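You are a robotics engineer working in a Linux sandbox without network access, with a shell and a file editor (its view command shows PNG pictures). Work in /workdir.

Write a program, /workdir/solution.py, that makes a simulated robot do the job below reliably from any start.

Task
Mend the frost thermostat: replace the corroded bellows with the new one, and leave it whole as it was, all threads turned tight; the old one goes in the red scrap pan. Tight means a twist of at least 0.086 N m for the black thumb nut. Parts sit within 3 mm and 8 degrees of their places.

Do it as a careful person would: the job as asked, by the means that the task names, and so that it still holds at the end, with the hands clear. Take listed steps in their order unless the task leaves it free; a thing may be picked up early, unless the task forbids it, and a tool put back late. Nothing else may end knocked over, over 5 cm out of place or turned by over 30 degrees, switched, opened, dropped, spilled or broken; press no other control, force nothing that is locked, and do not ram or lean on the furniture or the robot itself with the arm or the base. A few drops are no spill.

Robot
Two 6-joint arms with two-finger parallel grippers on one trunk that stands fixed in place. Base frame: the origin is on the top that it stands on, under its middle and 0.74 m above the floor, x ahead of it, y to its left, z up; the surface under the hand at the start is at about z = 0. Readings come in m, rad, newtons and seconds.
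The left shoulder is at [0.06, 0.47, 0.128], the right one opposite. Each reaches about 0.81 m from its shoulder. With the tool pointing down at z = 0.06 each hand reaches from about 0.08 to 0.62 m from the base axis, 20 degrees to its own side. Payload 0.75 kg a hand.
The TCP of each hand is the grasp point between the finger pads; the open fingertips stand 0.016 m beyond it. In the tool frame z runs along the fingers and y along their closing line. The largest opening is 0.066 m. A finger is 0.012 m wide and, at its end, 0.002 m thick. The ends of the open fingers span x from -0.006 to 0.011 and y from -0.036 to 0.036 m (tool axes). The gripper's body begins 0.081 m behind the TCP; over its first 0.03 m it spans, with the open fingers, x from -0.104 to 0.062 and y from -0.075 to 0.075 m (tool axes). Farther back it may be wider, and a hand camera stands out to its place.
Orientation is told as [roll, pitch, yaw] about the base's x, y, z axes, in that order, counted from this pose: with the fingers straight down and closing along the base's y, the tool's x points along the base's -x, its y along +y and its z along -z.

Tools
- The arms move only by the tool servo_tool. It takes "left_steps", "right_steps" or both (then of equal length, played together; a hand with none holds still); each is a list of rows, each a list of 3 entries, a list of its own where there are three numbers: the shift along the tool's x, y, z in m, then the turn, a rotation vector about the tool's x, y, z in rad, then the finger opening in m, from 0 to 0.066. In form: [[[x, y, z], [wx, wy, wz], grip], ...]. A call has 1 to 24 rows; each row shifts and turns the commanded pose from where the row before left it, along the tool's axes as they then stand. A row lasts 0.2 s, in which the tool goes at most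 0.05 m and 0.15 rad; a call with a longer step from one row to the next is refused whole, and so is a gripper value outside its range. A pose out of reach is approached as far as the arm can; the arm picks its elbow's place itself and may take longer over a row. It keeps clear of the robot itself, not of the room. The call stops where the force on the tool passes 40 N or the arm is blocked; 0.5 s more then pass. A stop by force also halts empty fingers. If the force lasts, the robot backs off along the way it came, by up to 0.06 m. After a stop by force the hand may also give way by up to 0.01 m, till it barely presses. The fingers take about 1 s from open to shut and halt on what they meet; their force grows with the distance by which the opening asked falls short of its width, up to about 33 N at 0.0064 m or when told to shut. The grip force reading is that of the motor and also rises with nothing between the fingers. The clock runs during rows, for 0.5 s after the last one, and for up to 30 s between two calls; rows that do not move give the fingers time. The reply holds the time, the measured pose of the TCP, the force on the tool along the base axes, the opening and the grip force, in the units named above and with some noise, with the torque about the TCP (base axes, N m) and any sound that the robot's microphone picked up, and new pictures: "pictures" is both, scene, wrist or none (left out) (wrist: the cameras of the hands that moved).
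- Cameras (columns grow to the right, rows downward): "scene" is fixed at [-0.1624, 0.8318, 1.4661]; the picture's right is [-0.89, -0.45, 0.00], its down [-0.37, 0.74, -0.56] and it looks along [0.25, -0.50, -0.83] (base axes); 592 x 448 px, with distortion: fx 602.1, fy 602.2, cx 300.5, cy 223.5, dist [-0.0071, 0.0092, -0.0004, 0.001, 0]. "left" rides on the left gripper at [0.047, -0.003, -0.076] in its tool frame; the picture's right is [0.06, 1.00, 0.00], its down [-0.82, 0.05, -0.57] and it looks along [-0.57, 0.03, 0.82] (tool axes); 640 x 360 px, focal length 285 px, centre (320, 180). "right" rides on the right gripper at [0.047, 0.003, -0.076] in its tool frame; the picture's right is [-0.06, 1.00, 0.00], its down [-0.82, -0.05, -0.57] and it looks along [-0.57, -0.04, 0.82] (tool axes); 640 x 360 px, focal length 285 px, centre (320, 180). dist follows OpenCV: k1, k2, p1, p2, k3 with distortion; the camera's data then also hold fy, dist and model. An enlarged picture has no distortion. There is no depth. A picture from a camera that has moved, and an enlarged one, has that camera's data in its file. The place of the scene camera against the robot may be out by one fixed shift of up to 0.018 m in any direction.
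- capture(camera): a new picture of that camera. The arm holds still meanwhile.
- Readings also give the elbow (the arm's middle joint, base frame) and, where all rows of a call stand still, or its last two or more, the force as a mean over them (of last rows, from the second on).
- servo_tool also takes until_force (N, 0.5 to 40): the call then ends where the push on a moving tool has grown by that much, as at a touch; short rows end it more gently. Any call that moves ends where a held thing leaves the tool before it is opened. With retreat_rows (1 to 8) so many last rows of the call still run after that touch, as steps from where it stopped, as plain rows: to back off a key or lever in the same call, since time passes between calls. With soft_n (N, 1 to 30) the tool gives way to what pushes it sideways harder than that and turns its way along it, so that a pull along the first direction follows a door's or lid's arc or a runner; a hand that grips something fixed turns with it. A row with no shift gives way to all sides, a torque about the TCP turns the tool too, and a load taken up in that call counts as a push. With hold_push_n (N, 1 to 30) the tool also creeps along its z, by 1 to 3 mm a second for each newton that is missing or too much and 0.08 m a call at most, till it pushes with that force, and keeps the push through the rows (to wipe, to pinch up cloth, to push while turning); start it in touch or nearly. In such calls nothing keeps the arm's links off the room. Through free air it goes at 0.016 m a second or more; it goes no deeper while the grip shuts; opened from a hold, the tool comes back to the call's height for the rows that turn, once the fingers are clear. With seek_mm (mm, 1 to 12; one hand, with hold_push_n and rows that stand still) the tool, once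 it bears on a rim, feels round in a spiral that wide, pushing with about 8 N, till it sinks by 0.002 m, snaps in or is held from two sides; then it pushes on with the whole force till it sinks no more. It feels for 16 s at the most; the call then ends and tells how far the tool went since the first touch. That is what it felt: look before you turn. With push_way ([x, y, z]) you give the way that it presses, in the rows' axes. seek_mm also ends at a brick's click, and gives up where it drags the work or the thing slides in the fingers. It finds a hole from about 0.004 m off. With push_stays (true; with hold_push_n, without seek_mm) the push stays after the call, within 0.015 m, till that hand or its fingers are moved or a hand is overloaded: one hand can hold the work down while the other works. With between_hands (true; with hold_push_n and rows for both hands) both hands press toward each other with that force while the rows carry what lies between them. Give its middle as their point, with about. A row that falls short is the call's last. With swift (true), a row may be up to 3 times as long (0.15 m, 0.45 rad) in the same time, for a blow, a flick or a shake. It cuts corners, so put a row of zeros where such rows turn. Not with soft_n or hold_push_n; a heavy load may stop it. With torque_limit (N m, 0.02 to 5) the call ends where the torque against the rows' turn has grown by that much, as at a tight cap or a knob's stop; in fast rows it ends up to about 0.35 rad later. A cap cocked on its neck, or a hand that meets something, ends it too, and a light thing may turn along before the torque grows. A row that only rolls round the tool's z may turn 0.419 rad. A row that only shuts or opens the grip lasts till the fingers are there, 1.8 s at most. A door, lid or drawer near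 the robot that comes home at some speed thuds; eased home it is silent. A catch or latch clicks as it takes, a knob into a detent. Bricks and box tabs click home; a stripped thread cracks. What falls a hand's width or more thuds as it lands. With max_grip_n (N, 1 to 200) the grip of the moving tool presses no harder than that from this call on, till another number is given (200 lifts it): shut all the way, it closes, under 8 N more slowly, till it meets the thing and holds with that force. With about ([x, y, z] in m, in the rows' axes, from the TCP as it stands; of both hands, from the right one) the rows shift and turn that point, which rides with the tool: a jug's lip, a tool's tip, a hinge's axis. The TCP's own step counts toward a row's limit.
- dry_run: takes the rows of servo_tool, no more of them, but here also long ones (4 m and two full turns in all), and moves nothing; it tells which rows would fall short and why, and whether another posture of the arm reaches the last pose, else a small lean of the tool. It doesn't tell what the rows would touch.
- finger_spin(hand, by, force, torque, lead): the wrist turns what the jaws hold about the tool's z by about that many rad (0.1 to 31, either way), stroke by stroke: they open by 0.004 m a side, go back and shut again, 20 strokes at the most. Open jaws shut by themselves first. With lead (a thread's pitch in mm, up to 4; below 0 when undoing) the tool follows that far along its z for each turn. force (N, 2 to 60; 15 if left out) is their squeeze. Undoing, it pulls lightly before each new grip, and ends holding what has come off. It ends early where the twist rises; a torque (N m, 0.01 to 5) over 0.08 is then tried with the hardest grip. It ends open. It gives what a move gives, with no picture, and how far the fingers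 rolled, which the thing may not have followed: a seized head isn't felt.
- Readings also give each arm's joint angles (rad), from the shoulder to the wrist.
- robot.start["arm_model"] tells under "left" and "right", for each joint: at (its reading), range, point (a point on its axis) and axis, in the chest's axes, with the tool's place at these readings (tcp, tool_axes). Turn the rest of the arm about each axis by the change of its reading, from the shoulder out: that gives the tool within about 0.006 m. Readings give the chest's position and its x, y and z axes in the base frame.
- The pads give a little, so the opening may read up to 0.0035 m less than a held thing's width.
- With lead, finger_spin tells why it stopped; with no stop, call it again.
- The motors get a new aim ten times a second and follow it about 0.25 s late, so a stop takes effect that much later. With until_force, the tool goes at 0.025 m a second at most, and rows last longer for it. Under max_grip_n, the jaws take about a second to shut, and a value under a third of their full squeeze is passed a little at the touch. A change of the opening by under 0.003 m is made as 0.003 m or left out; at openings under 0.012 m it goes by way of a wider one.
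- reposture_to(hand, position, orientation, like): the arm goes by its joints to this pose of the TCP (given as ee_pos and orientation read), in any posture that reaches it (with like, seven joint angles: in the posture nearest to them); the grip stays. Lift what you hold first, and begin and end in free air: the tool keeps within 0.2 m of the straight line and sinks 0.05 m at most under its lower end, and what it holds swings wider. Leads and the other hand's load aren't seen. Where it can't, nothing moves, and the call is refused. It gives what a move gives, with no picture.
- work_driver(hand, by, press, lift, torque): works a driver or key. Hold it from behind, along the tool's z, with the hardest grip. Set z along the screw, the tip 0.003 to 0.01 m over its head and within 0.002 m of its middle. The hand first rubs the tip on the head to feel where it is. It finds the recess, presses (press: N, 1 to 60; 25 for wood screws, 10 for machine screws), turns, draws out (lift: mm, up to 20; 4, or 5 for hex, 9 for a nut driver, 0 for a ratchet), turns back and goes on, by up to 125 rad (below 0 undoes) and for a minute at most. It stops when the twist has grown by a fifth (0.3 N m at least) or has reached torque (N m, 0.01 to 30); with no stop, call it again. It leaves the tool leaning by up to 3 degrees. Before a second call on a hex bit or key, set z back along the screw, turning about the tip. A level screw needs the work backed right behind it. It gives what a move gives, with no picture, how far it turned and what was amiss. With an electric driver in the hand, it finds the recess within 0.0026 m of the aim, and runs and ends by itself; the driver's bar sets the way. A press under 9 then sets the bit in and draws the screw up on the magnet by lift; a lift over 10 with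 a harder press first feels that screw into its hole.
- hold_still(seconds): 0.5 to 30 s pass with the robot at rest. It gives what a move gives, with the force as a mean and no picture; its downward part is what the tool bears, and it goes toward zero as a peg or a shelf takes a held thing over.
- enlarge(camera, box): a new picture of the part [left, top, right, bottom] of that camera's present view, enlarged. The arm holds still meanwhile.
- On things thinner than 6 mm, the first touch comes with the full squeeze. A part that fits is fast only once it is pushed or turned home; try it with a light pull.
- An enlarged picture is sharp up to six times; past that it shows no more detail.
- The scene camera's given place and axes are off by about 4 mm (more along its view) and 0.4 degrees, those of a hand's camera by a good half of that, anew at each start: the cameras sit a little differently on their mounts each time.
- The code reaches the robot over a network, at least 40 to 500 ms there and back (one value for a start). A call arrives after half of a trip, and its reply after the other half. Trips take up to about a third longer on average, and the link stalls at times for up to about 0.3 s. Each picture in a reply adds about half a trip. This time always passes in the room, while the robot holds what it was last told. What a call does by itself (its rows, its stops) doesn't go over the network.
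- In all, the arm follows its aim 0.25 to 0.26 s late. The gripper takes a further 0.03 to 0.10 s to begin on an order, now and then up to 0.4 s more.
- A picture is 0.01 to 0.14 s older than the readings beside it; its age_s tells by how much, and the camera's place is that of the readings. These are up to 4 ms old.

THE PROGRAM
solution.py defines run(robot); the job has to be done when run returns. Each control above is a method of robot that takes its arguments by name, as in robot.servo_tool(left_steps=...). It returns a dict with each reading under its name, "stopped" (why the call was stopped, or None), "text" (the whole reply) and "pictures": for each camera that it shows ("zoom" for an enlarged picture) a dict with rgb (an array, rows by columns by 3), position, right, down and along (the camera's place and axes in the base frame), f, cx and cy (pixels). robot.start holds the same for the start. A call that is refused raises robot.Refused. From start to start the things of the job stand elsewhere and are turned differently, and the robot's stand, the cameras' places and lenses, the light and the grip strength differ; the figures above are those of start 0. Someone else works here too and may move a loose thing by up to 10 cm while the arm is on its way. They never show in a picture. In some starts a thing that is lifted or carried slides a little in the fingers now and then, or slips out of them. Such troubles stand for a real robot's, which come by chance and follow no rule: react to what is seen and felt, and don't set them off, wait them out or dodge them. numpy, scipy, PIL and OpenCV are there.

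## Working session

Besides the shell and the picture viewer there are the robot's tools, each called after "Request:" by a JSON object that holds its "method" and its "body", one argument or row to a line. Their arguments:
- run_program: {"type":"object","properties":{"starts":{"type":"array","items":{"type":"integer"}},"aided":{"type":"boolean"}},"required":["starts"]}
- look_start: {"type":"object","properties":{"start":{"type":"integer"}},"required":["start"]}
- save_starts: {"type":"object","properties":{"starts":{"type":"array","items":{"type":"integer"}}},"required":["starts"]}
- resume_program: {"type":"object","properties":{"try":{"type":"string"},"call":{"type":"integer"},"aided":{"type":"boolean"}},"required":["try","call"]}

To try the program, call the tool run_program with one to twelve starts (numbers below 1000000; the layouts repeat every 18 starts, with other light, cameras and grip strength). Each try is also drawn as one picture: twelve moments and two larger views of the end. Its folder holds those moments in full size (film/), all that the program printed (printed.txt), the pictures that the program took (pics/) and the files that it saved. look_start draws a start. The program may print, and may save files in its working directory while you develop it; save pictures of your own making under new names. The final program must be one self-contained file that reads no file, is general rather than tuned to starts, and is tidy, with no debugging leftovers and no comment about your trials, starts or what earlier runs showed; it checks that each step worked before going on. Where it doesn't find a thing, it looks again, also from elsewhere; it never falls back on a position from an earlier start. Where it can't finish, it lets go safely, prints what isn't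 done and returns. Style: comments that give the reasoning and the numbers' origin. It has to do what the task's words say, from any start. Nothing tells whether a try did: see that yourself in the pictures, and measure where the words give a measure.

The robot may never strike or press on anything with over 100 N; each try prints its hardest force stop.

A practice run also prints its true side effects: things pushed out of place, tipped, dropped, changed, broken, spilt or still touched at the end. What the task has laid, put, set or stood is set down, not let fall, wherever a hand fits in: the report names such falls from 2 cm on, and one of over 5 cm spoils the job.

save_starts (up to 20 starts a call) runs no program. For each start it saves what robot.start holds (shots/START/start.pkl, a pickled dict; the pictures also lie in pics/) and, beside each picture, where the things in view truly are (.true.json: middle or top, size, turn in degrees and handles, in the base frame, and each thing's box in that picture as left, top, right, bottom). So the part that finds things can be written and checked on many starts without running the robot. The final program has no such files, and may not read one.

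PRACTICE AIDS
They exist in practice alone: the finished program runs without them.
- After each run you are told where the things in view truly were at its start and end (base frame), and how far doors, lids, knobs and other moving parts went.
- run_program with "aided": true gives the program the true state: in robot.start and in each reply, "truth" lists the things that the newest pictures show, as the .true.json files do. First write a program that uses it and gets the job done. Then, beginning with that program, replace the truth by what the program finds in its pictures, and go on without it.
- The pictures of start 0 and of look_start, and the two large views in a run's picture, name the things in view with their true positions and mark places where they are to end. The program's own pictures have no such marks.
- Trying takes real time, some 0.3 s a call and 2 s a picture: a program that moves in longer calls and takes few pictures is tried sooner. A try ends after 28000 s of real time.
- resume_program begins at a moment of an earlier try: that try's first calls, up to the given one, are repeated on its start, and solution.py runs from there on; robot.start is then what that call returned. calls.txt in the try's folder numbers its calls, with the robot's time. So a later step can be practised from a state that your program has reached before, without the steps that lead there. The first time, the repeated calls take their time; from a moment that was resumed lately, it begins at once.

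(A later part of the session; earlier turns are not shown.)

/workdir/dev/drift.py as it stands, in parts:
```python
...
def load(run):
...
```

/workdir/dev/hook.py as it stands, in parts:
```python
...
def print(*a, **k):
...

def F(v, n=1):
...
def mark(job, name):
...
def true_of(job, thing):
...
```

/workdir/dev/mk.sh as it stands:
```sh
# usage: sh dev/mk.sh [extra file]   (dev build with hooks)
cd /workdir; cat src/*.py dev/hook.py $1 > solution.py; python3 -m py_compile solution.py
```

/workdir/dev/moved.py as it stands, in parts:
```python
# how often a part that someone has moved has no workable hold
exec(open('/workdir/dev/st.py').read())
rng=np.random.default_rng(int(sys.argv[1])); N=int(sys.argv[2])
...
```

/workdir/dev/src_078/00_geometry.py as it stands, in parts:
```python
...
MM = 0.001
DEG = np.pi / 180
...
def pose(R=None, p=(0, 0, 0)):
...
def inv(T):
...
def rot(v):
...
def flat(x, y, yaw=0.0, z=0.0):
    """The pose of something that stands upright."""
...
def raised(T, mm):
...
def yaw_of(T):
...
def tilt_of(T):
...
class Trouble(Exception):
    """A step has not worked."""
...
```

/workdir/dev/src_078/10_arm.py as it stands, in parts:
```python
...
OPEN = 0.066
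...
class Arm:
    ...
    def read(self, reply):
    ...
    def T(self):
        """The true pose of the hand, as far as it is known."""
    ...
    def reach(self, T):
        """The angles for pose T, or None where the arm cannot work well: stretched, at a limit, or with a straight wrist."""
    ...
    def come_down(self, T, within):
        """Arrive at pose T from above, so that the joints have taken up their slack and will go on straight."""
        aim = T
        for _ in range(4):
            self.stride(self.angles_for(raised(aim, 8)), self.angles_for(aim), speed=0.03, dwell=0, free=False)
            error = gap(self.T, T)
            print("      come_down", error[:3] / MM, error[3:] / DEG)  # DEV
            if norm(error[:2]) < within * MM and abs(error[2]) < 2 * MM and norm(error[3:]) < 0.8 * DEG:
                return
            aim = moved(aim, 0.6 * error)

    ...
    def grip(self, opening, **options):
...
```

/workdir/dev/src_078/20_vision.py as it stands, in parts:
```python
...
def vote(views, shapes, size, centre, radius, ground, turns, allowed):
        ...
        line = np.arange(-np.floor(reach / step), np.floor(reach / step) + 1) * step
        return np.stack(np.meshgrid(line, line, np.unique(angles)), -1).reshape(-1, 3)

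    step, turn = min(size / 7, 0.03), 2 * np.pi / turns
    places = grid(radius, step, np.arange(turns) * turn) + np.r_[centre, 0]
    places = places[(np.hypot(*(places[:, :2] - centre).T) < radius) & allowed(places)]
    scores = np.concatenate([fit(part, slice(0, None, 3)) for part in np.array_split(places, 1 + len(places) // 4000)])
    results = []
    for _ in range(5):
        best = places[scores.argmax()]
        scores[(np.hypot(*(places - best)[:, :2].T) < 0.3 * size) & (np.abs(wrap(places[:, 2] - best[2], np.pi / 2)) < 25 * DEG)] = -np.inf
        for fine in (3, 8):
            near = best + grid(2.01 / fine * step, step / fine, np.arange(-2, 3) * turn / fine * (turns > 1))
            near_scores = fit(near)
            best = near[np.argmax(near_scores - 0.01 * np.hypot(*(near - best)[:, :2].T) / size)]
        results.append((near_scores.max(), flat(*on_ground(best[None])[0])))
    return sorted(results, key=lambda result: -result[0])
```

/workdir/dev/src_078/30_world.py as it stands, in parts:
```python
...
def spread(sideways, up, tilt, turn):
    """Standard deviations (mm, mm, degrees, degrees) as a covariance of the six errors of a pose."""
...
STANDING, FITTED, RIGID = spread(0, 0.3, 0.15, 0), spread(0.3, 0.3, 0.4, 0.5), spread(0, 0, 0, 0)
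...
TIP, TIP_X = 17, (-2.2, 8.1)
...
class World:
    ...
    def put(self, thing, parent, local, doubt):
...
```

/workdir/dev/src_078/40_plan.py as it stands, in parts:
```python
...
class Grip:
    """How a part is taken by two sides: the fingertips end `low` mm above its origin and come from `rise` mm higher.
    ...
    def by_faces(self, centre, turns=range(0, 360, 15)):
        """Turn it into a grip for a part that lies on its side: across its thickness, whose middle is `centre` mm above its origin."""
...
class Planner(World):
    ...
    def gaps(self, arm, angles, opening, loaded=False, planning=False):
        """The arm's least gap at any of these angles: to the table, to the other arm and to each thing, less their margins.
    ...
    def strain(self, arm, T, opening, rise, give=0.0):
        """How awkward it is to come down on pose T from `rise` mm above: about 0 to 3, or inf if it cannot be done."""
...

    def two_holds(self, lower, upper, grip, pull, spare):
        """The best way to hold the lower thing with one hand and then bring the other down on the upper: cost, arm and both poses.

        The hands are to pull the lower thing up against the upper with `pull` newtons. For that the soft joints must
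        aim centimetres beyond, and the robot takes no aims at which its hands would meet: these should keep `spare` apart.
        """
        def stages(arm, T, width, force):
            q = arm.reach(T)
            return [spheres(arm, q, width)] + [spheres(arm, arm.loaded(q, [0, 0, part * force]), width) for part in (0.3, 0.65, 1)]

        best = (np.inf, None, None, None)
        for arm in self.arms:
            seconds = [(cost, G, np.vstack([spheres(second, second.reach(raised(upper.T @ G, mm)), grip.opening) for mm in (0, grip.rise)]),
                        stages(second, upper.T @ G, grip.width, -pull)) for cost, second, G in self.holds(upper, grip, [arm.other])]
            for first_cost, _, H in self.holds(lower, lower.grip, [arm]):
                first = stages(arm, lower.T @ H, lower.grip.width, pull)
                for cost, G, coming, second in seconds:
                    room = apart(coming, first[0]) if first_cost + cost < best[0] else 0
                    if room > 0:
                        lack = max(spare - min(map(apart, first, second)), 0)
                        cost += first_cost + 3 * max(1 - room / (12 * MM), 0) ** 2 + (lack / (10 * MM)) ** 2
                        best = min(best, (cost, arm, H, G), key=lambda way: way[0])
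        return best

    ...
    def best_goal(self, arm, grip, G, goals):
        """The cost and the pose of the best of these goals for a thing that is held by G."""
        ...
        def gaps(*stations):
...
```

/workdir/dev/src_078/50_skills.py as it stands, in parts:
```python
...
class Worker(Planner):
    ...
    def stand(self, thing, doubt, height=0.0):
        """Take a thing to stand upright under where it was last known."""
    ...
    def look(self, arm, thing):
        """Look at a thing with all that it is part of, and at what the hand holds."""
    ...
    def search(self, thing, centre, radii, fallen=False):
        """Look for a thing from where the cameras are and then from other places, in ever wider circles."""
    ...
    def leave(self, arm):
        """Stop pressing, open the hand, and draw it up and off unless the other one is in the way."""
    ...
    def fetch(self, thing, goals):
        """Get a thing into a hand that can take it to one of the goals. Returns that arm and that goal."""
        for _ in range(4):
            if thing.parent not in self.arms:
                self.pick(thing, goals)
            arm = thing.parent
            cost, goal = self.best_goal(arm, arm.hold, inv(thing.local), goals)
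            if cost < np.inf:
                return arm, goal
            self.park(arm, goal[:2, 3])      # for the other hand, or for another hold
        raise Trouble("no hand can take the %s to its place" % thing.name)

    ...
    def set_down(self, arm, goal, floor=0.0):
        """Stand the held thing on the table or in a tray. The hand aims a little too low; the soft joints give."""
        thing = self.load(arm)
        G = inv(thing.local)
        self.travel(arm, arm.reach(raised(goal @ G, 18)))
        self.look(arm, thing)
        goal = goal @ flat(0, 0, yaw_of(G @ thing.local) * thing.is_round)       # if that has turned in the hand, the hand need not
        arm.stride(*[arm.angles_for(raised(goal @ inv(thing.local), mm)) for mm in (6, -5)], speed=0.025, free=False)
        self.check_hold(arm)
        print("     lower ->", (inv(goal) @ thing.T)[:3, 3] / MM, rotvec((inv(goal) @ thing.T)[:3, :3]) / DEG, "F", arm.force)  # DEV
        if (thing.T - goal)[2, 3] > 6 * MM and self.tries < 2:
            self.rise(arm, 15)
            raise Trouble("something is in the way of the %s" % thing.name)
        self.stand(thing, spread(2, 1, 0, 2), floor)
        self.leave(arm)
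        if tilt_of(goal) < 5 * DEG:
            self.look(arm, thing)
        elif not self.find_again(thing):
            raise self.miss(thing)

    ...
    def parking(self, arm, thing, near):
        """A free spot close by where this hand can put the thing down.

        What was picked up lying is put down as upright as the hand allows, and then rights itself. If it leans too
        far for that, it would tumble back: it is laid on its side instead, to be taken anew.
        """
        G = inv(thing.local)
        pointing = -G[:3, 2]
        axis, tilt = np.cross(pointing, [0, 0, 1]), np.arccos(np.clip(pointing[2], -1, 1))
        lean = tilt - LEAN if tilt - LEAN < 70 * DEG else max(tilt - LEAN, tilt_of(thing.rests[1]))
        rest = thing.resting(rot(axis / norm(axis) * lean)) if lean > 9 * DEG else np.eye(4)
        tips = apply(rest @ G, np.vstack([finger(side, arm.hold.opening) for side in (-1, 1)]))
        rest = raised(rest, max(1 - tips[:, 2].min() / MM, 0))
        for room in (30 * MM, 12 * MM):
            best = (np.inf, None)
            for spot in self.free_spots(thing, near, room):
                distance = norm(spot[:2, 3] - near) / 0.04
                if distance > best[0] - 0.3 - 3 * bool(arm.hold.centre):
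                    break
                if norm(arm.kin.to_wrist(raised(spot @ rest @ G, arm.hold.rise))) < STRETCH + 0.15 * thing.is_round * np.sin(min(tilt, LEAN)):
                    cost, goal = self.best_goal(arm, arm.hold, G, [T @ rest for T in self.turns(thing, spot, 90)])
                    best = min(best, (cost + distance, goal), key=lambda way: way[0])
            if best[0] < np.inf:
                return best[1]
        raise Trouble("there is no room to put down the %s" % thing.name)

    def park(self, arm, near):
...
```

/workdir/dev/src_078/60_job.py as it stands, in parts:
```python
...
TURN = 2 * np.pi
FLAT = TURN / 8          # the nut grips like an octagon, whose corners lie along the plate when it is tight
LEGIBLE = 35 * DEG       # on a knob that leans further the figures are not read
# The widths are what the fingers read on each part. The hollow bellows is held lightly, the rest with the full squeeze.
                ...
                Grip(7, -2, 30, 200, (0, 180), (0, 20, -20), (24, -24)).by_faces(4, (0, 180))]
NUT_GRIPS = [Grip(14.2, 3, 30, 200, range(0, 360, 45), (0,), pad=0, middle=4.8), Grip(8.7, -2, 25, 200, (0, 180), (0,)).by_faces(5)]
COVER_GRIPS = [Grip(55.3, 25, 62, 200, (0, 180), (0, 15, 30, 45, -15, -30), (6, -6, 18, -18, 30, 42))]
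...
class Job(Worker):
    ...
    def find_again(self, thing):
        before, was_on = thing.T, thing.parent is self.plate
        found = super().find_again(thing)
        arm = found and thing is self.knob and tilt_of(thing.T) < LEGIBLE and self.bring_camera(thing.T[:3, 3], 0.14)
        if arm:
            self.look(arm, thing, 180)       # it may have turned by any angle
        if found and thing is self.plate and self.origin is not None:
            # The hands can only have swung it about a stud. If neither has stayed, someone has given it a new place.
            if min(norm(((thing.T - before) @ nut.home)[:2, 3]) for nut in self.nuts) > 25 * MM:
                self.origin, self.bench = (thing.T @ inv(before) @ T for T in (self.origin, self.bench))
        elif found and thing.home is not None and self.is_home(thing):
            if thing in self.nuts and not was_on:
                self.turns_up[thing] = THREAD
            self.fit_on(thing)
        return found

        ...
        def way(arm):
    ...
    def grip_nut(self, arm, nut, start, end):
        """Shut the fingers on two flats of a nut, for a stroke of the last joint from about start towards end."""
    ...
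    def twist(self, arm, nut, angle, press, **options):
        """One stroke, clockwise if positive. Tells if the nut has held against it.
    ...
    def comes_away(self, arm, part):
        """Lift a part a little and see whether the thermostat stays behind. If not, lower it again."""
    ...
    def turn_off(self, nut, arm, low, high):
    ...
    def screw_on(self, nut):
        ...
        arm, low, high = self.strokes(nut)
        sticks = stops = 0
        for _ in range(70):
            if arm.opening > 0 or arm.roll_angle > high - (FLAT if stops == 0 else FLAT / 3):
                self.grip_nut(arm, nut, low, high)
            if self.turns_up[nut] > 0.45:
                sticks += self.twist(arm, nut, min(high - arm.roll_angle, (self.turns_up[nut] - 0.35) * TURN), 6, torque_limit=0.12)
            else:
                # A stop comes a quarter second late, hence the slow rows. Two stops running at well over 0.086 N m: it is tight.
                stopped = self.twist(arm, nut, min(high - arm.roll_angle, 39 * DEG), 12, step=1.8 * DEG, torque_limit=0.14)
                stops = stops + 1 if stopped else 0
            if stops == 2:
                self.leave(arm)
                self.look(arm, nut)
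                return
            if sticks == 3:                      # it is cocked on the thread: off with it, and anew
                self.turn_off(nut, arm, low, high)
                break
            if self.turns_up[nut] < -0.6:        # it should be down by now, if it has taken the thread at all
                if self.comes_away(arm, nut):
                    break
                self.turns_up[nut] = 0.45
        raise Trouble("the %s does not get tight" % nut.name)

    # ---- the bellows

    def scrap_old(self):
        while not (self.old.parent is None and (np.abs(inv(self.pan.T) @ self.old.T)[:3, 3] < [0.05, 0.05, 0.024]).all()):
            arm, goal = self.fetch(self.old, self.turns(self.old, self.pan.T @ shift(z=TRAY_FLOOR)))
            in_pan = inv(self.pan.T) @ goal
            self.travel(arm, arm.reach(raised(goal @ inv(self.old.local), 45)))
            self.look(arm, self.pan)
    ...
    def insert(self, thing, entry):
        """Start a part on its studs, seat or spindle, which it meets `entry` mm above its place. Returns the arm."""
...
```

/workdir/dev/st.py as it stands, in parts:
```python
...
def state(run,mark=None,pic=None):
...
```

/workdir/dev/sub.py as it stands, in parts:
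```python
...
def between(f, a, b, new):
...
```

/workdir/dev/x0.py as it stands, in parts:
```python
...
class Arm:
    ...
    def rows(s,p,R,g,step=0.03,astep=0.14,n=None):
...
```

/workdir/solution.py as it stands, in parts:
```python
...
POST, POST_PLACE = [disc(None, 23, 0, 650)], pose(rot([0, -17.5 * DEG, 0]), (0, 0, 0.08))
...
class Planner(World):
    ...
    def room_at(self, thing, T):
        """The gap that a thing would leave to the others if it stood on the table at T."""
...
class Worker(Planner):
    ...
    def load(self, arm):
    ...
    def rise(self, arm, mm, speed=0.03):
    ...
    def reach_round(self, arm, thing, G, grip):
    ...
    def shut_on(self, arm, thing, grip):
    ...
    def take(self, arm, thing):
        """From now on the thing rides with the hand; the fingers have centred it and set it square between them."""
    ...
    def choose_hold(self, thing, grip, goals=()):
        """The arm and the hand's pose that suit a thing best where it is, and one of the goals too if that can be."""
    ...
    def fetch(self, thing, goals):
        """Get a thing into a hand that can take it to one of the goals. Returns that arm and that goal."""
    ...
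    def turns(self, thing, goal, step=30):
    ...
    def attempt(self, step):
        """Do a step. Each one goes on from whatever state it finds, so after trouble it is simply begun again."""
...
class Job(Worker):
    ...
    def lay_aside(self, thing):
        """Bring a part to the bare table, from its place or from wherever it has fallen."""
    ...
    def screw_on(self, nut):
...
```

```bash
cd /workdir; for d in runs/070_* runs/064_*; do python3 - $d <<'E'
import sys,re
t=open(sys.argv[1]+'/dev.txt').read()
for a,b in ((11,12),(12,13)):
    m=re.search(r'STEP %d .*?STEP %d'%(a,b),t,re.S)
    if not m: continue
    out=[];stop=''
    for l in m[0].split('\n'):
        if 'torque grew' in l: stop='S'+re.search(r'row (\d+)',l)[1]+':'
        elif 'limit at 40' in l: stop='F:'
        elif l.startswith('   shut'): out.append('|')
        elif l.startswith('   stroke'):
            w=l.split(); 
            if float(w[1])<0.3: out.append('%s%s(z%s t%s s%.0f)'%(stop,w[1],w[4].split(',')[2],w[3].split(',')[2],float(w[-1])))
            stop=''
    print(sys.argv[1][5:].replace('start',''),' '.join(out).lstrip('| '))
E
done
```

```text
070_402 0.23(z19.7 t0.03 s-0) 0.13(z19.4 t0.08 s-0) S20:0.04(z19.1 t-0.06 s-0) S4:0.03(z18.9 t-0.07 s0)
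070_402 0.24(z20.0 t0.01 s-0) 0.14(z19.9 t0.10 s0) 0.03(z20.0 t0.16 s-0) S3:0.02(z19.9 t-0.06 s-0) S4:0.02(z20.0 t-0.04 s-2)
070_403 0.29(z20.0 t0.06 s-0) 0.18(z19.7 t0.08 s-0) 0.08(z19.9 t0.09 s-0) S10:0.04(z19.6 t0.00 s-0) S3:0.03(z19.5 t-0.09 s-0)
070_403 0.24(z20.4 t0.08 s0) 0.14(z20.0 t0.10 s-1) S23:0.03(z19.8 t-0.04 s-0) S9:0.01(z19.8 t-0.05 s-7)
070_405 0.24(z19.3 t0.06 s0) 0.14(z19.1 t0.10 s-0) S19:0.04(z19.3 t-0.12 s1) S8:0.02(z19.3 t-0.08 s-1)
070_405 0.28(z20.2 t0.08 s-0) 0.17(z19.8 t0.04 s0) 0.06(z19.8 t0.14 s0) S6:0.04(z19.6 t-0.05 s-0) S4:0.03(z19.9 t-0.15 s1)
070_408 0.24(z20.9 t-0.01 s-0) 0.13(z20.7 t0.01 s0) S20:0.04(z20.5 t-0.03 s0) S6:0.02(z20.5 t0.01 s-0)
070_408 0.28(z19.8 t0.04 s-0) 0.18(z19.6 t0.03 s0) 0.07(z19.5 t0.05 s1) S9:0.03(z19.0 t-0.07 s-1) S3:0.03(z18.9 t-0.08 s-1)
070_409 0.24(z20.8 t0.00 s-0) 0.14(z20.5 t-0.02 s-0) S23:0.03(z20.4 t-0.03 s-1) S3:0.03(z20.4 t-0.07 s0)
070_409 0.24(z20.3 t0.08 s0) 0.14(z19.9 t0.06 s-0) 0.03(z19.4 t0.22 s0) S4:0.02(z19.2 t-0.14 s0) S3:0.02(z19.3 t-0.10 s0)
070_410 0.25(z20.0 t0.08 s0) 0.14(z20.0 t0.00 s0) S22:0.04(z19.7 t-0.02 s-0) S3:0.04(z19.6 t-0.06 s0)
070_410 0.28(z20.4 t0.05 s0) 0.17(z20.4 t0.07 s0) 0.06(z20.4 t0.06 s0) S6:0.04(z20.4 t-0.06 s-0) S4:0.04(z20.6 t-0.14 s-0)
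070_412 0.24(z19.8 t-0.03 s1) 0.14(z19.4 t-0.01 s-0) S21:0.04(z19.2 t-0.02 s0) S3:0.03(z19.1 t-0.08 s0)
070_412 0.25(z19.8 t0.01 s0) 0.14(z19.3 t-0.08 s-0) 0.04(z18.8 t0.11 s-1) S4:0.03(z18.5 t-0.09 s-0) S3:0.03(z18.3 t-0.05 s0)
070_413 0.26(z19.9 t0.10 s0) 0.16(z19.8 t0.08 s-0) 0.05(z19.7 t0.22 s-0) S5:0.04(z19.5 t-0.08 s0) S3:0.04(z19.4 t-0.12 s0)
070_413 0.24(z20.0 t0.10 s-1) 0.14(z19.7 t0.00 s-0) S22:0.03(z19.8 t-0.06 s0) S3:0.03(z19.8 t-0.11 s-1)
070_414 0.24(z19.4 t0.02 s-0) 0.14(z19.3 t0.09 s-0) S22:0.04(z19.0 t-0.06 s-1) S3:0.03(z19.0 t-0.13 s-0)
070_414 0.24(z19.3 t0.02 s0) 0.14(z19.4 t0.10 s0) 0.03(z18.8 t0.19 s-1) S5:0.02(z18.8 t-0.02 s-1) S3:0.01(z18.6 t-0.05 s-1)
070_415 0.25(z19.8 t0.11 s-0) 0.14(z19.8 t0.01 s-0) S20:0.05(z19.6 t-0.08 s0) S5:0.03(z19.4 t-0.06 s-0)
070_415 0.24(z20.0 t0.12 s-0) 0.14(z19.7 t0.02 s-0) 0.03(z19.3 t0.21 s-0) S3:0.03(z19.3 t-0.06 s-0) S3:0.03(z19.3 t-0.08 s-2)
070_418 0.27(z20.3 t0.04 s-0) 0.16(z20.1 t0.03 s0) 0.06(z20.2 t0.11 s0) S4:0.04(z20.4 t-0.08 s-0) S5:0.03(z20.3 t-0.13 s-1)
070_418 0.24(z19.5 t0.02 s1) 0.14(z19.1 t0.04 s-1) S22:0.04(z18.6 t-0.04 s-0) S5:0.03(z18.7 t-0.07 s-2)
064_306 0.25(z19.4 t0.10 s-0) 0.14(z19.1 t0.06 s-0) | S19:0.05(z20.6 t-0.09 s0) S9:0.03(z20.1 t-0.06 s-3)
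064_306 0.19(z19.3 t0.13 s-0) 0.09(z19.1 t0.13 s-0) S10:0.05(z19.0 t-0.07 s0) S7:0.02(z18.9 t-0.06 s-1)
064_307 0.24(z20.0 t0.04 s0) 0.14(z19.8 t0.01 s-0) S19:0.05(z19.7 t-0.11 s-0) S4:0.04(z19.5 t-0.13 s-0)
064_307 0.24(z19.2 t0.07 s0) 0.14(z19.1 t0.08 s0) S22:0.04(z18.9 t-0.12 s-1) S4:0.03(z18.7 t-0.06 s-1)
064_311 0.10(z19.6 t0.09 s0) S12:0.05(z19.4 t-0.10 s0) S6:0.04(z19.5 t-0.11 s-2)
064_311 0.25(z19.5 t0.07 s0) 0.14(z19.2 t0.02 s-1) S22:0.04(z19.0 t-0.08 s0) S4:0.04(z19.1 t-0.16 s-0)
064_312 0.26(z20.5 t0.01 s-0) 0.15(z20.3 t-0.03 s-0) 0.04(z20.1 t0.02 s-0) -0.06(z19.7 t0.16 s-0) S3:-0.07(z19.6 t-0.05 s-0) S7:-0.09(z19.0 t-0.04 s-1)
064_312 0.24(z20.7 t0.03 s0) 0.14(z20.4 t0.09 s-0) S22:0.04(z20.4 t-0.07 s-1) S4:0.03(z20.6 t-0.12 s-2)
064_317 0.24(z19.4 t0.07 s0) 0.14(z19.7 t0.10 s0) S21:0.04(z19.0 t-0.06 s-0) S3:0.04(z19.0 t-0.12 s-1)
064_317 0.25(z20.5 t0.04 s-0) 0.14(z20.4 t-0.01 s-0) 0.04(z20.3 t0.25 s0) S4:0.02(z20.2 t-0.05 s-0) S3:0.02(z20.1 t-0.06 s-1)
064_319 0.29(z20.7 t-0.04 s-0) 0.19(z20.6 t0.03 s-0) 0.08(z20.2 t0.08 s0) S13:0.03(z19.7 t-0.03 s-0) S3:0.03(z19.5 t-0.06 s-0)
064_319 0.24(z19.6 t0.06 s0) 0.14(z19.3 t0.00 s-0) S20:0.05(z19.1 t-0.06 s-0) S3:0.04(z19.0 t-0.13 s0)
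064_321 0.24(z20.4 t0.02 s-0) 0.14(z20.1 t-0.01 s-0) 0.03(z20.2 t0.16 s-0) S3:0.03(z20.4 t-0.06 s-1) S3:0.02(z20.5 t-0.05 s1)
064_321 0.22(z20.0 t0.03 s-0) 0.11(z19.9 t0.06 s0) S19:0.02(z19.3 t-0.06 s-1) S4:0.02(z19.4 t-0.11 s-4)
064_322 0.24(z19.7 t0.03 s0) 0.13(z19.6 t0.02 s-0) S23:0.03(z19.1 t-0.04 s0) S3:0.03(z18.9 t-0.11 s-2)
064_322 0.24(z19.8 t0.06 s-0) 0.14(z19.7 t0.05 s-0) 0.03(z19.3 t0.15 s-1) S6:0.02(z19.2 t0.02 s-1) S3:0.02(z19.0 t-0.08 s-2)
064_323 0.26(z20.3 t0.07 s-0) 0.15(z19.7 t0.07 s-0) 0.05(z19.7 t0.07 s-0) -0.06(z19.6 t0.06 s0) S14:-0.12(z19.4 t-0.07 s-0) S4:-0.13(z19.5 t-0.14 s-0)
064_323 0.24(z19.9 t0.04 s0) 0.14(z19.9 t0.07 s1) S22:0.04(z19.2 t-0.01 s-1) S3:0.03(z19.0 t-0.08 s-0)
```

```bash
cd /workdir; for d in runs/070_* runs/064_* runs/062_*; do python3 - $d <<'E'
import sys,re
t=open(sys.argv[1]+'/dev.txt').read()
L=[]
for a,b in ((11,12),(12,13)):
    m=re.search(r'STEP %d .*?STEP %d'%(a,b),t,re.S)
    if not m: continue
    out=[]
    for l in m[0].split('\n'):
        if l.startswith('   insert'): out=['i'+l.split()[1].split(',')[2]]
        elif l.startswith('   stroke'):
            w=l.split(); 
            if float(w[1])>3: out.append('%s'%(w[4].split(',')[2]))
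    L.append(' '.join(out))
print(sys.argv[1][5:].replace('start',''),' | '.join(L))
E
done
```

```text
070_402 i4.3 20.7 20.4 20.1 20.2 | i5.1 20.1 20.4 20.1
070_403 i4.6 20.7 19.6 19.6 20.5 | i4.4 21.1 19.6 19.5
070_405 i3.7 19.8 20.4 20.5 | i4.0 20.1 20.1 19.9 19.6
070_408 i3.8 18.8 20.1 20.5 20.2 | i3.8 20.3 20.1 20.3 19.2
070_409 i4.0 19.6 20.2 20.3 | i4.3 20.1 20.1 20.3
070_410 i4.5 20.9 20.9 20.2 | i5.2 20.4 19.9 20.3
070_412 i4.5 20.3 20.5 19.5 | i5.1 20.6 20.6 19.6
070_413 i4.9 19.3 19.8 20.1 | i4.7 20.3 20.1 20.0 20.2
070_414 i4.0 20.5 20.3 20.1 20.3 19.7 | i4.6 20.3 19.8 19.7
070_415 i6.4 22.8 20.1 19.7 | i5.0 20.1 18.7 20.1
070_418 i4.7 20.2 20.6 19.8 | i4.1 20.7 20.3 19.9
064_306 i3.3 19.5 19.9 19.6 20.0 20.6 | i3.6 19.9 19.3 19.9 19.3
064_307 i3.7 19.6 19.3 19.8 | i3.1 20.2 20.5 20.1
064_309 
064_311 i3.7 19.3 19.7 19.9 19.6 | i3.7 20.0 19.0 19.4
064_312 i4.8 19.1 20.1 20.2 | i4.2 18.3 20.0 19.3
064_317 i5.2 18.4 20.0 20.0 | i2.9 18.9 18.9 20.2
064_319 i4.2 19.8 21.1 20.4 20.0 | i3.0 19.1 19.7 19.3
064_321 i5.4 18.1 20.0 19.8 | i3.1 19.4 19.3 20.6 20.4
064_322 i3.7 19.8 19.9 19.8 | i3.2 19.5 20.0 19.3
064_323 i6.0 18.4 20.3 20.0 | i3.6 19.7 19.8 20.4 20.0
062_200 
062_202 i4.2 20.0 19.5 20.2 | i4.3 20.4 19.5 20.0
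062_204 i4.1 21.3 19.5 20.3 20.5 | i2.2 18.4 20.2 19.7 20.1
062_205 i4.9 21.3 18.5 20.0 19.9 | i4.4 19.7 18.9 19.6 20.7
```

```bash
cd /workdir; python3 - <<'E'
import sys; sys.path.insert(0,'/workdir/dev'); from sub import *
sub('60','''NUT_GRIPS = [Grip(14.2, 3, 30, 200, range(0, 360, 45), (0,), pad=0, middle=4.8), Grip(8.7, -2, 25, 200, (0, 180), (0,)).by_faces(5)]''',
'''NUT_GRIPS = [Grip(14.2, 3, 30, 200, range(0, 360, 45), (0,), pad=0, middle=4.8), Grip(8.7, -2, 25, 200, (0, 180), (0,)).by_faces(5),
             Grip(14.2, 1.5, 25, 200, tilts=(10, 22, 34, 46, -10, -22, -34))]       # from beside something tall''')
sub('50','''            cost, goal = self.best_goal(arm, arm.hold, inv(thing.local), goals)
            if cost < np.inf:
                return arm, goal
            self.park(arm, goal[:2, 3])      # for the other hand, or for another hold''',
'''            cost, goal = self.best_goal(arm, arm.hold, inv(thing.local), goals)
            if cost < np.inf and arm.hold is thing.grip:
                return arm, goal
            self.park(arm, goal[:2, 3])      # for the other hand, or for a proper hold''')
sub('50','''        for _ in range(4):
            if thing.parent not in self.arms:''','''        for _ in range(5):
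            if thing.parent not in self.arms:''')
sub('50','''                    best = min(best, (cost + distance, goal), key=lambda way: way[0])
''','''                    if cost + distance < best[0] and (arm.hold is thing.grip or self.can_take(arm, thing.grip, spot)):
                        best = cost + distance, goal
''')
sub('40','''    def two_holds(self''','''    def can_take(self, arm, grip, T):
        return any(self.strain(arm, T @ G, grip.opening, grip.rise) < 3 for _, G in grip.poses)

    def two_holds(self''')
sub('50','''        self.stand(thing, spread(2, 1, 0, 2), floor)
        self.leave(arm)''','''        if tilt_of(goal) < 80 * DEG:
            self.stand(thing, spread(2, 1, 0, 2), floor)
        else:
            self.put(thing, None, thing.T, STANDING)
        self.leave(arm)''')
sub('60','''        arm = found and thing is self.knob''','''        if found and thing in self.nuts and thing.T[:3, 2] @ before[:3, 2] < -0.5:
            thing.local = thing.local @ OTHER_END        # its ends look alike, and it will hardly have swapped them
        arm = found and thing is self.knob''')
sub('60','''LEGIBLE = 35''','''OTHER_END = pose(rot([np.pi, 0, 0]), (0, 0, 9.9 * MM))       # of a nut
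LEGIBLE = 35''')
between('60','''        sticks = stops = 0
''','''    # ---- the bellows''','''        sticks = stops = 0
        sunk = threaded = False
        for _ in range(70):
            if arm.opening > 0 or sunk or arm.roll_angle > high - (FLAT if stops == 0 else FLAT / 3):
                self.grip_nut(arm, nut, low, high)
            if self.turns_up[nut] > 0.45:
                sticks += self.twist(arm, nut, min(high - arm.roll_angle, (self.turns_up[nut] - 0.35) * TURN), 6, torque_limit=0.12)
            else:
                # A stop comes a quarter second late, hence the slow rows. Two stops running at well over 0.086 N m: it is tight.
                stopped = self.twist(arm, nut, min(high - arm.roll_angle, 39 * DEG), 12, step=1.8 * DEG, torque_limit=0.14)
                stops = stops + 1 if stopped else 0
            # Upside down it takes no thread. It drops to the bridge, and the fingertips with it, or else it turns on and on.
            sunk, overdue = (inv(nut.T) @ arm.T)[2, 3] < (TIP + 0.4) * MM, self.turns_up[nut] < -0.6
            if (sunk or overdue) and not threaded:
                if self.comes_away(arm, nut):
                    nut.local = nut.local @ OTHER_END
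                    break
                threaded, stops = True, 0
            if stops == 2:
                self.leave(arm)
                self.look(arm, nut)
                return
            if sticks == 3:                      # it is cocked on the thread: off with it, and anew
                self.turn_off(nut, arm, low, high)
                break
            if overdue:                          # it has taken the thread late
                self.turns_up[nut] = 0.45
        raise Trouble("the %s does not get tight" % nut.name)

''')
E
export OMP_NUM_THREADS=1; sed -i "s/^CASES=.*/CASES=(('nuts[0]',11),('nuts[1]',12))/" dev/moved.py; (timeout 500 python3 dev/moved.py 1 60 070_start402 070_start403 070_start405 070_start408 070_start409 070_start410 064_start306 064_start307 > /tmp/a.txt 2>&1 & timeout 500 python3 dev/moved.py 2 60 070_start412 070_start413 070_start414 070_start415 070_start418 064_start311 064_start317 064_start323 > /tmp/b.txt 2>&1; wait); cat /tmp/a.txt /tmp/b.txt
```

```text
070_start402 | nuts[0] 0  | nuts[1] 0 
070_start403 | nuts[0] 0  | nuts[1] 8 (502,-120,y101 g18)(516,-138,y137 g28)(498,-149,y122 g11)
070_start405 | nuts[0] 0  | nuts[1] 0 
070_start408 | nuts[0] 0  | nuts[1] 3 (313,-67,y41 g14)(312,-20,y34 g14)(313,-48,y24 g15)
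070_start409 | nuts[0] 12 (409,-87,y163 g12)(427,-94,y128 g28)(410,-83,y143 g14) | nuts[1] 0 
070_start410 | nuts[0] 6 (453,68,y-84 g12)(456,77,y-85 g15)(453,92,y-77 g11) | nuts[1] 0 
064_start306 | nuts[0] 0  | nuts[1] 0 
064_start307 | nuts[0] 0  | nuts[1] 0 
070_start412 | nuts[0] 0  | nuts[1] 0 
070_start413 | nuts[0] 0  | nuts[1] 0 
070_start414 | nuts[0] 0  | nuts[1] 0 
070_start415 | nuts[0] 0  | nuts[1] 0 
070_start418 | nuts[0] 0  | nuts[1] 0 
064_start311 | nuts[0] 0  | nuts[1] 0 
064_start317 | nuts[0] 0  | nuts[1] 0 
064_start323 | nuts[0] 0  | nuts[1] 0 
```

```bash
cd /workdir; cat > dev/why2.py <<'E'
exec(open('/workdir/dev/st.py').read())
def why(run,m,name,x,y,yaw):
    job=state(run,m); thing=eval('job.'+name)
    for arm in job.arms: arm.q=arm.rest; arm.opening=arm.width=OPEN
    print(run,name,'from',F(thing.T[:2,3]/MM,0),'to',x,y,[(t.name[-6:],F(t.T[:2,3]/MM,0),round(yaw_of(t.T)/DEG)) for t in job.things if t.parent is None and t is not thing])
    thing.local=flat(x*MM,y*MM,yaw*DEG); names=['table','arm']+[t.name for t in job.things]
    out=[];unreach=0
    for k,grip in enumerate(thing.grips+[g.narrow for g in thing.grips]):
        for _,G in grip.poses:
            T=thing.T@G
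            if T[2,2]>-0.65: continue
            for arm in job.arms:
                a=[arm.reach(raised(T,grip.rise)),arm.reach(T)]
                if a[0] is None or a[1] is None: unreach+=1;continue
                g=job.gaps(arm,a,grip.opening,planning=True)+np.minimum([0,0]+[t.margin for t in job.things],grip.give)
                out.append((round(g.min()/MM,1),names[g.argmin()],k,arm.name,round(np.arccos(-T[2,2])/DEG)))
    print('  ',unreach,len(out),sorted(out)[::-1][:4])
why('070_start403',12,'nuts[1]',502,-120,101);why('070_start403',12,'nuts[1]',516,-138,137)
why('070_start408',12,'nuts[1]',313,-67,41);why('070_start408',12,'nuts[1]',313,-48,24)
why('070_start409',11,'nuts[0]',409,-87,163);why('070_start409',11,'nuts[0]',427,-94,128)
why('070_start410',11,'nuts[0]',453,68,-84)
E
OMP_NUM_THREADS=1 python3 dev/why2.py
```

```text
070_start403 nuts[1] from 420,-149 to 502 -120 [('mostat', '340,-87', -45), ('ellows', '172,-135', -64), ('cover', '324,76', -91), ('knob', '394,-21', -46), ('s tray', '198,46', 83), ('ap pan', '170,-136', 146), ('eaflet', '524,23', -85), ('s foot', '0,0', 0)]
   1738 726 [(np.float64(-11.4), 'card', 5, 'right', 46), (np.float64(-11.5), 'card', 5, 'right', 34), (np.float64(-11.5), 'card', 5, 'right', 22), (np.float64(-11.6), 'card', 5, 'right', 34)]
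070_start403 nuts[1] from 420,-149 to 516 -138 [('mostat', '340,-87', -45), ('ellows', '172,-135', -64), ('cover', '324,76', -91), ('knob', '394,-21', -46), ('s tray', '198,46', 83), ('ap pan', '170,-136', 146), ('eaflet', '524,23', -85), ('s foot', '0,0', 0)]
   1756 708 [(np.float64(-11.0), 'card', 5, 'right', 46), (np.float64(-11.3), 'card', 5, 'right', 34), (np.float64(-11.4), 'card', 5, 'right', 46), (np.float64(-11.4), 'card', 5, 'right', 46)]
070_start408 nuts[1] from 218,-48 to 313 -67 [('mostat', '174,29', -117), ('ellows', '92,-221', -90), ('cover', '69,100', 155), ('knob', '145,-84', -25), ('s tray', '71,282', 113), ('ap pan', '92,-221', 91), ('eaflet', '349,-2', -88), ('s foot', '0,0', 0)]
   940 1524 [(np.float64(-11.4), 'card', 5, 'right', 34), (np.float64(-11.4), 'card', 5, 'right', 22), (np.float64(-11.4), 'card', 5, 'left', 34), (np.float64(-11.4), 'card', 5, 'left', 22)]
070_start408 nuts[1] from 218,-48 to 313 -48 [('mostat', '174,29', -117), ('ellows', '92,-221', -90), ('cover', '69,100', 155), ('knob', '145,-84', -25), ('s tray', '71,282', 113), ('ap pan', '92,-221', 91), ('eaflet', '349,-2', -88), ('s foot', '0,0', 0)]
   828 1636 [(np.float64(-11.5), 'card', 5, 'right', 46), (np.float64(-11.5), 'card', 5, 'right', 34), (np.float64(-11.5), 'card', 5, 'right', 22), (np.float64(-11.5), 'card', 5, 'right', 22)]
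070_start409 nuts[0] from 332,-85 to 409 -87 [('mostat', '264,-103', -75), ('ellows', '243,-318', -90), ('cover', '244,23', -166), ('knob', '174,-108', -76), ('mb nut', '321,-187', 38), ('s tray', '162,178', -77), ('ap pan', '242,-319', -90), ('eaflet', '444,-42', -83), ('s foot', '0,0', 0)]
   1364 1100 [(np.float64(-11.3), 'card', 5, 'right', 46), (np.float64(-11.5), 'card', 5, 'right', 22), (np.float64(-11.5), 'card', 5, 'right', 22), (np.float64(-11.5), 'card', 5, 'right', 22)]
070_start409 nuts[0] from 332,-85 to 427 -94 [('mostat', '264,-103', -75), ('ellows', '243,-318', -90), ('cover', '244,23', -166), ('knob', '174,-108', -76), ('mb nut', '321,-187', 38), ('s tray', '162,178', -77), ('ap pan', '242,-319', -90), ('eaflet', '444,-42', -83), ('s foot', '0,0', 0)]
   1468 996 [(np.float64(-10.8), 'card', 5, 'right', 46), (np.float64(-10.8), 'card', 5, 'right', 34), (np.float64(-11.0), 'card', 5, 'right', 34), (np.float64(-11.2), 'card', 5, 'right', 34)]
070_start410 nuts[0] from 362,79 to 453 68 [('mostat', '292,76', -111), ('ellows', '145,-165', -1), ('cover', '219,121', -113), ('knob', '354,19', -114), ('mb nut', '246,-13', -85), ('s tray', '84,242', -70), ('ap pan', '144,-167', 89), ('eaflet', '499,174', -93), ('s foot', '0,0', 0)]
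   1596 868 [(np.float64(-11.3), 'card', 5, 'left', 46), (np.float64(-11.5), 'card', 5, 'left', 46), (np.float64(-11.5), 'card', 5, 'left', 34), (np.float64(-11.5), 'card', 5, 'left', 22)]
```

```bash
cd /workdir; cat > dev/s5.py <<'E'
RESUME, FIRST, LAST = None, 0, 5
def extra(job):
    nut = job.nuts[0]
    _set = Job.set_down
    def set_down(self, arm, goal, floor=0.0):
        thing = self.load(arm); _set(self, arm, goal, floor)
        t = true_of(self, thing)
        print("   SET", tilt_of(goal) / DEG, "->", t and (t["centre"], t["tilt"]), "est", tilt_of(thing.T) / DEG)
    Job.set_down = set_down
    goals = lambda: job.turns(nut, job.plate.T @ nut.home)
    def by_post(tilt):
        grip = Grip(14.2, 1.5, 25, 200, tilts=(tilt,))
        if nut.parent not in job.arms:
            arm, G = job.choose_hold(nut, grip)
            if arm is None: return print("NO HOLD", tilt)
            job.reach_round(arm, nut, G, grip); job.shut_on(arm, nut, grip); job.take(arm, nut); job.rise(arm, 15)
        arm = nut.parent
        spots = [flat(r * np.cos(a), r * np.sin(a)) for r in (0.069, 0.075, 0.085) for a in np.arange(-120, 121, 15) * DEG]
        for spot in spots:
            if job.room_at(nut, spot) > 4 * MM and not any(job.can_take(a, nut.grip, spot) for a in job.arms):
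                cost, goal = job.best_goal(arm, grip, inv(nut.local), job.turns(nut, spot, 15))
                if cost < np.inf:
                    print("BY POST", tilt, spot[:2, 3] / MM); return job.set_down(arm, goal)
        print("PLAIN", tilt); job.park(arm, nut.T[:2, 3])
    for tilt in (34, -22, 46):
        job.attempt(lambda: by_post(tilt))
        job.attempt(lambda: job.fetch(nut, goals()))
        job.attempt(lambda: job.lay_aside(nut))
    for i in range(4):
        nut.local = nut.local @ OTHER_END
        job.attempt(lambda: job.fetch(nut, goals()))
        job.attempt(lambda: job.lay_aside(nut))
        t = true_of(job, nut); print("FLIP", i, t["tilt"])
        if t["tilt"] > 150: break
    mark(job, "flipped")
    job.attempt(lambda: job.screw_on(nut))
    t = true_of(job, nut); print("FLIP end", t)
    builtins.print("flips", i + 1, "end", t["centre"], t["tilt"])
E
sh dev/mk.sh dev/s5.py; python3 -m py_compile solution.py
```

```text
(no output)
```

Request:
{"method": "run_program", "body": {
  "starts": [504,510,513,517,521,509],
  "aided": true
}}

```text
start 504: the program ran to its end; ended at 1419 s after 690 calls; force stops 0; side effects: none; picture: runs/079_start504/film.png
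truly, at the start (base frame, m): new bellows middle [0.194, 0.198, 0.015], turned -117.0 degrees; vented cover middle [0.13, 0.006, 0.034], turned -73.0 degrees; temperature knob middle [0.132, -0.002, 0.067], turned -73.0 degrees; red scrap pan top [0.18, -0.158, 0.004], turned 83.0 degrees; spares tray middle [0.194, 0.198, 0.012], turned -117.0 degrees; leaflet middle [0.571, 0.02, 0.133], turned -109.0 degrees; scrap pan middle [0.18, -0.158, 0.015], turned 83.0 degrees
truly, at the end (base frame, m): thermostat wall plate middle [0.125, 0.01, 0.025], turned -78.0 degrees; new bellows middle [0.194, 0.198, 0.015], turned -117.0 degrees; switch bridge middle [0.127, 0.002, 0.05], turned -78.0 degrees; black thumb nut middle [0.119, 0.04, 0.046], turned -43.0 degrees; black thumb nut middle [0.134, -0.035, 0.046], turned -78.0 degrees; vented cover middle [-0.071, -0.168, 0.024], turned 14.0 degrees; temperature knob middle [0.208, 0.044, 0.01], turned -163.0 degrees; corroded bellows middle [0.127, 0.003, 0.022], turned -78.0 degrees; red scrap pan top [0.18, -0.158, 0.004], turned 83.0 degrees; spares tray middle [0.194, 0.198, 0.012], turned -117.0 degrees; scrap pan middle [0.18, -0.158, 0.015], turned 83.0 degrees; leaflet middle [0.571, 0.02, 0.133], turned -109.0 degrees
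flips 1 end [0.119, 0.04, 0.046] 0

start 510: the program ran to its end; ended at 1156 s after 577 calls; force stops 0; side effects: none; picture: runs/079_start510/film.png
truly, at the start (base frame, m): thermostat wall plate middle [0.177, -0.027, 0.025], turned 50.0 degrees; new bellows middle [0.116, -0.241, 0.015], turned 99.0 degrees; vented cover middle [0.177, -0.027, 0.034], turned 50.0 degrees; temperature knob middle [0.182, -0.021, 0.067], turned 50.0 degrees; spares tray middle [0.116, -0.241, 0.012], turned 99.0 degrees; scrap pan middle [0.06, 0.27, 0.015], turned 90.0 degrees
truly, at the end (base frame, m): thermostat wall plate middle [0.17, -0.032, 0.025], turned 48.0 degrees; switch bridge middle [0.176, -0.026, 0.05], turned 48.0 degrees; black thumb nut middle [0.151, -0.055, 0.046], turned 160.0 degrees; vented cover middle [0.093, 0.075, 0.024], turned 140.0 degrees; temperature knob middle [0.266, -0.047, 0.01], turned 51.0 degrees; corroded bellows middle [0.176, -0.026, 0.022], turned 48.0 degrees; red scrap pan top [0.06, 0.27, 0.004], turned 90.0 degrees; spares tray middle [0.116, -0.241, 0.012], turned 99.0 degrees; scrap pan middle [0.06, 0.27, 0.015], turned 90.0 degrees; leaflet middle [-0.257, 0.127, 0.133], turned 96.0 degrees
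flips 1 end [0.151, -0.055, 0.046] 0

start 513: the program ran to its end; ended at 1593 s after 1285 calls; force stops 0; side effects: none; picture: runs/079_start513/film.png
truly, at the start (base frame, m): thermostat wall plate middle [0.125, -0.053, 0.025], turned 77.0 degrees; new bellows middle [0.107, -0.276, 0.015], turned 69.0 degrees; vented cover middle [0.125, -0.053, 0.034], turned 77.0 degrees; temperature knob middle [0.127, -0.045, 0.067], turned 77.0 degrees; red scrap pan top [0.06, 0.27, 0.004], turned 90.0 degrees; spares tray middle [0.107, -0.276, 0.012], turned 69.0 degrees; scrap pan middle [0.06, 0.27, 0.015], turned 90.0 degrees
truly, at the end (base frame, m): thermostat wall plate middle [0.126, -0.052, 0.025], turned 75.0 degrees; new bellows middle [0.107, -0.276, 0.015], turned 69.0 degrees; switch bridge middle [0.128, -0.045, 0.051], turned 75.0 degrees; black thumb nut middle [0.012, -0.064, 0.005], turned -8.0 degrees; black thumb nut middle [0.138, -0.008, 0.046], turned 75.0 degrees; vented cover middle [0.143, 0.07, 0.024], turned -13.0 degrees; temperature knob middle [0.203, -0.087, 0.01], turned 154.0 degrees; corroded bellows middle [0.127, -0.045, 0.022], turned 75.0 degrees; red scrap pan top [0.06, 0.27, 0.004], turned 90.0 degrees; spares tray middle [0.107, -0.276, 0.012], turned 69.0 degrees; leaflet middle [-0.239, 0.073, 0.133], turned 107.0 degrees; scrap pan middle [0.06, 0.27, 0.015], turned 90.0 degrees
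EXC <run_path>.Trouble: the right arm is held up on its way

start 517: the program ran to its end; ended at 1670 s after 1009 calls; force stops 0; side effects: none; picture: runs/079_start517/film.png
truly, at the start (base frame, m): thermostat wall plate middle [0.26, -0.099, 0.025], turned -76.0 degrees; new bellows middle [0.159, 0.18, 0.015], turned -76.0 degrees; vented cover middle [0.26, -0.099, 0.034], turned -76.0 degrees; temperature knob middle [0.262, -0.107, 0.067], turned -76.0 degrees; red scrap pan top [0.24, -0.32, 0.004], turned -90.0 degrees; scrap pan middle [0.24, -0.32, 0.015], turned -90.0 degrees
truly, at the end (base frame, m): thermostat wall plate middle [0.261, -0.095, 0.025], turned -75.0 degrees; new bellows middle [0.159, 0.18, 0.015], turned -76.0 degrees; switch bridge middle [0.263, -0.103, 0.051], turned -75.0 degrees; black thumb nut middle [-0.036, -0.058, 0.005], turned 101.0 degrees; black thumb nut middle [0.273, -0.139, 0.046], turned -74.0 degrees; vented cover middle [0.256, 0.022, 0.024], turned -165.0 degrees; temperature knob middle [0.173, -0.108, 0.01], turned -76.0 degrees; corroded bellows middle [0.263, -0.103, 0.022], turned -75.0 degrees; red scrap pan top [0.24, -0.32, 0.004], turned -90.0 degrees; spares tray middle [0.159, 0.18, 0.012], turned -76.0 degrees; scrap pan middle [0.24, -0.32, 0.015], turned -90.0 degrees
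EXC <run_path>.Trouble: the right arm is held up on its way

start 521: the program ran to its end; ended at 821 s after 398 calls; force stops 0; side effects: none; picture: runs/079_start521/film.png
truly, at the start (base frame, m): thermostat wall plate middle [0.137, -0.024, 0.025], turned 168.0 degrees; new bellows middle [0.019, -0.232, 0.015], turned 104.0 degrees; vented cover middle [0.137, -0.024, 0.034], turned 168.0 degrees; temperature knob middle [0.129, -0.022, 0.067], turned 168.0 degrees; red scrap pan top [0.06, 0.17, 0.004], turned 90.0 degrees; scrap pan middle [0.06, 0.17, 0.015], turned 90.0 degrees; spares tray middle [0.019, -0.232, 0.012], turned 104.0 degrees
truly, at the end (base frame, m): thermostat wall plate middle [0.138, -0.025, 0.025], turned 167.0 degrees; new bellows middle [0.019, -0.232, 0.015], turned 104.0 degrees; switch bridge middle [0.13, -0.023, 0.051], turned 167.0 degrees; black thumb nut middle [-0.006, -0.068, 0.005], turned -94.0 degrees; black thumb nut middle [0.093, -0.015, 0.046], turned 167.0 degrees; vented cover middle [0.256, -0.041, 0.024], turned -102.0 degrees; temperature knob middle [0.193, 0.094, 0.01], turned 167.0 degrees; corroded bellows middle [0.13, -0.023, 0.022], turned 167.0 degrees; red scrap pan top [0.06, 0.17, 0.004], turned 90.0 degrees; spares tray middle [0.019, -0.232, 0.012], turned 104.0 degrees; leaflet middle [-0.191, -0.044, 0.133], turned 89.0 degrees; scrap pan middle [0.06, 0.17, 0.015], turned 90.0 degrees
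EXC <run_path>.Trouble: the right arm is held up on its way

start 509: the program ran to its end; ended at 1454 s after 649 calls; force stops 0; side effects: none; picture: runs/079_start509/film.png
truly, at the start (base frame, m): thermostat wall plate middle [0.334, -0.006, 0.025], turned -96.0 degrees; new bellows middle [0.274, 0.172, 0.015], turned -91.0 degrees; vented cover middle [0.334, -0.006, 0.034], turned -96.0 degrees; temperature knob middle [0.334, -0.014, 0.067], turned -96.0 degrees; red scrap pan top [0.29, -0.27, 0.004], turned -90.0 degrees; spares tray middle [0.274, 0.172, 0.012], turned -91.0 degrees; scrap pan middle [0.29, -0.27, 0.015], turned -90.0 degrees; leaflet middle [0.633, 0.096, 0.133], turned -93.0 degrees
truly, at the end (base frame, m): thermostat wall plate middle [0.334, -0.002, 0.025], turned -93.0 degrees; new bellows middle [0.274, 0.172, 0.015], turned -91.0 degrees; switch bridge middle [0.333, -0.01, 0.05], turned -93.0 degrees; black thumb nut middle [0.335, 0.028, 0.046], turned 28.0 degrees; black thumb nut middle [0.331, -0.048, 0.046], turned -93.0 degrees; vented cover middle [0.21, 0.008, 0.024], turned -143.0 degrees; temperature knob middle [0.41, -0.055, 0.01], turned -97.0 degrees; corroded bellows middle [0.333, -0.009, 0.022], turned -92.0 degrees; red scrap pan top [0.29, -0.27, 0.004], turned -90.0 degrees; spares tray middle [0.274, 0.172, 0.012], turned -91.0 degrees; leaflet middle [0.633, 0.096, 0.133], turned -93.0 degrees; scrap pan middle [0.29, -0.27, 0.015], turned -90.0 degrees
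flips 1 end [0.335, 0.028, 0.046] 0
```

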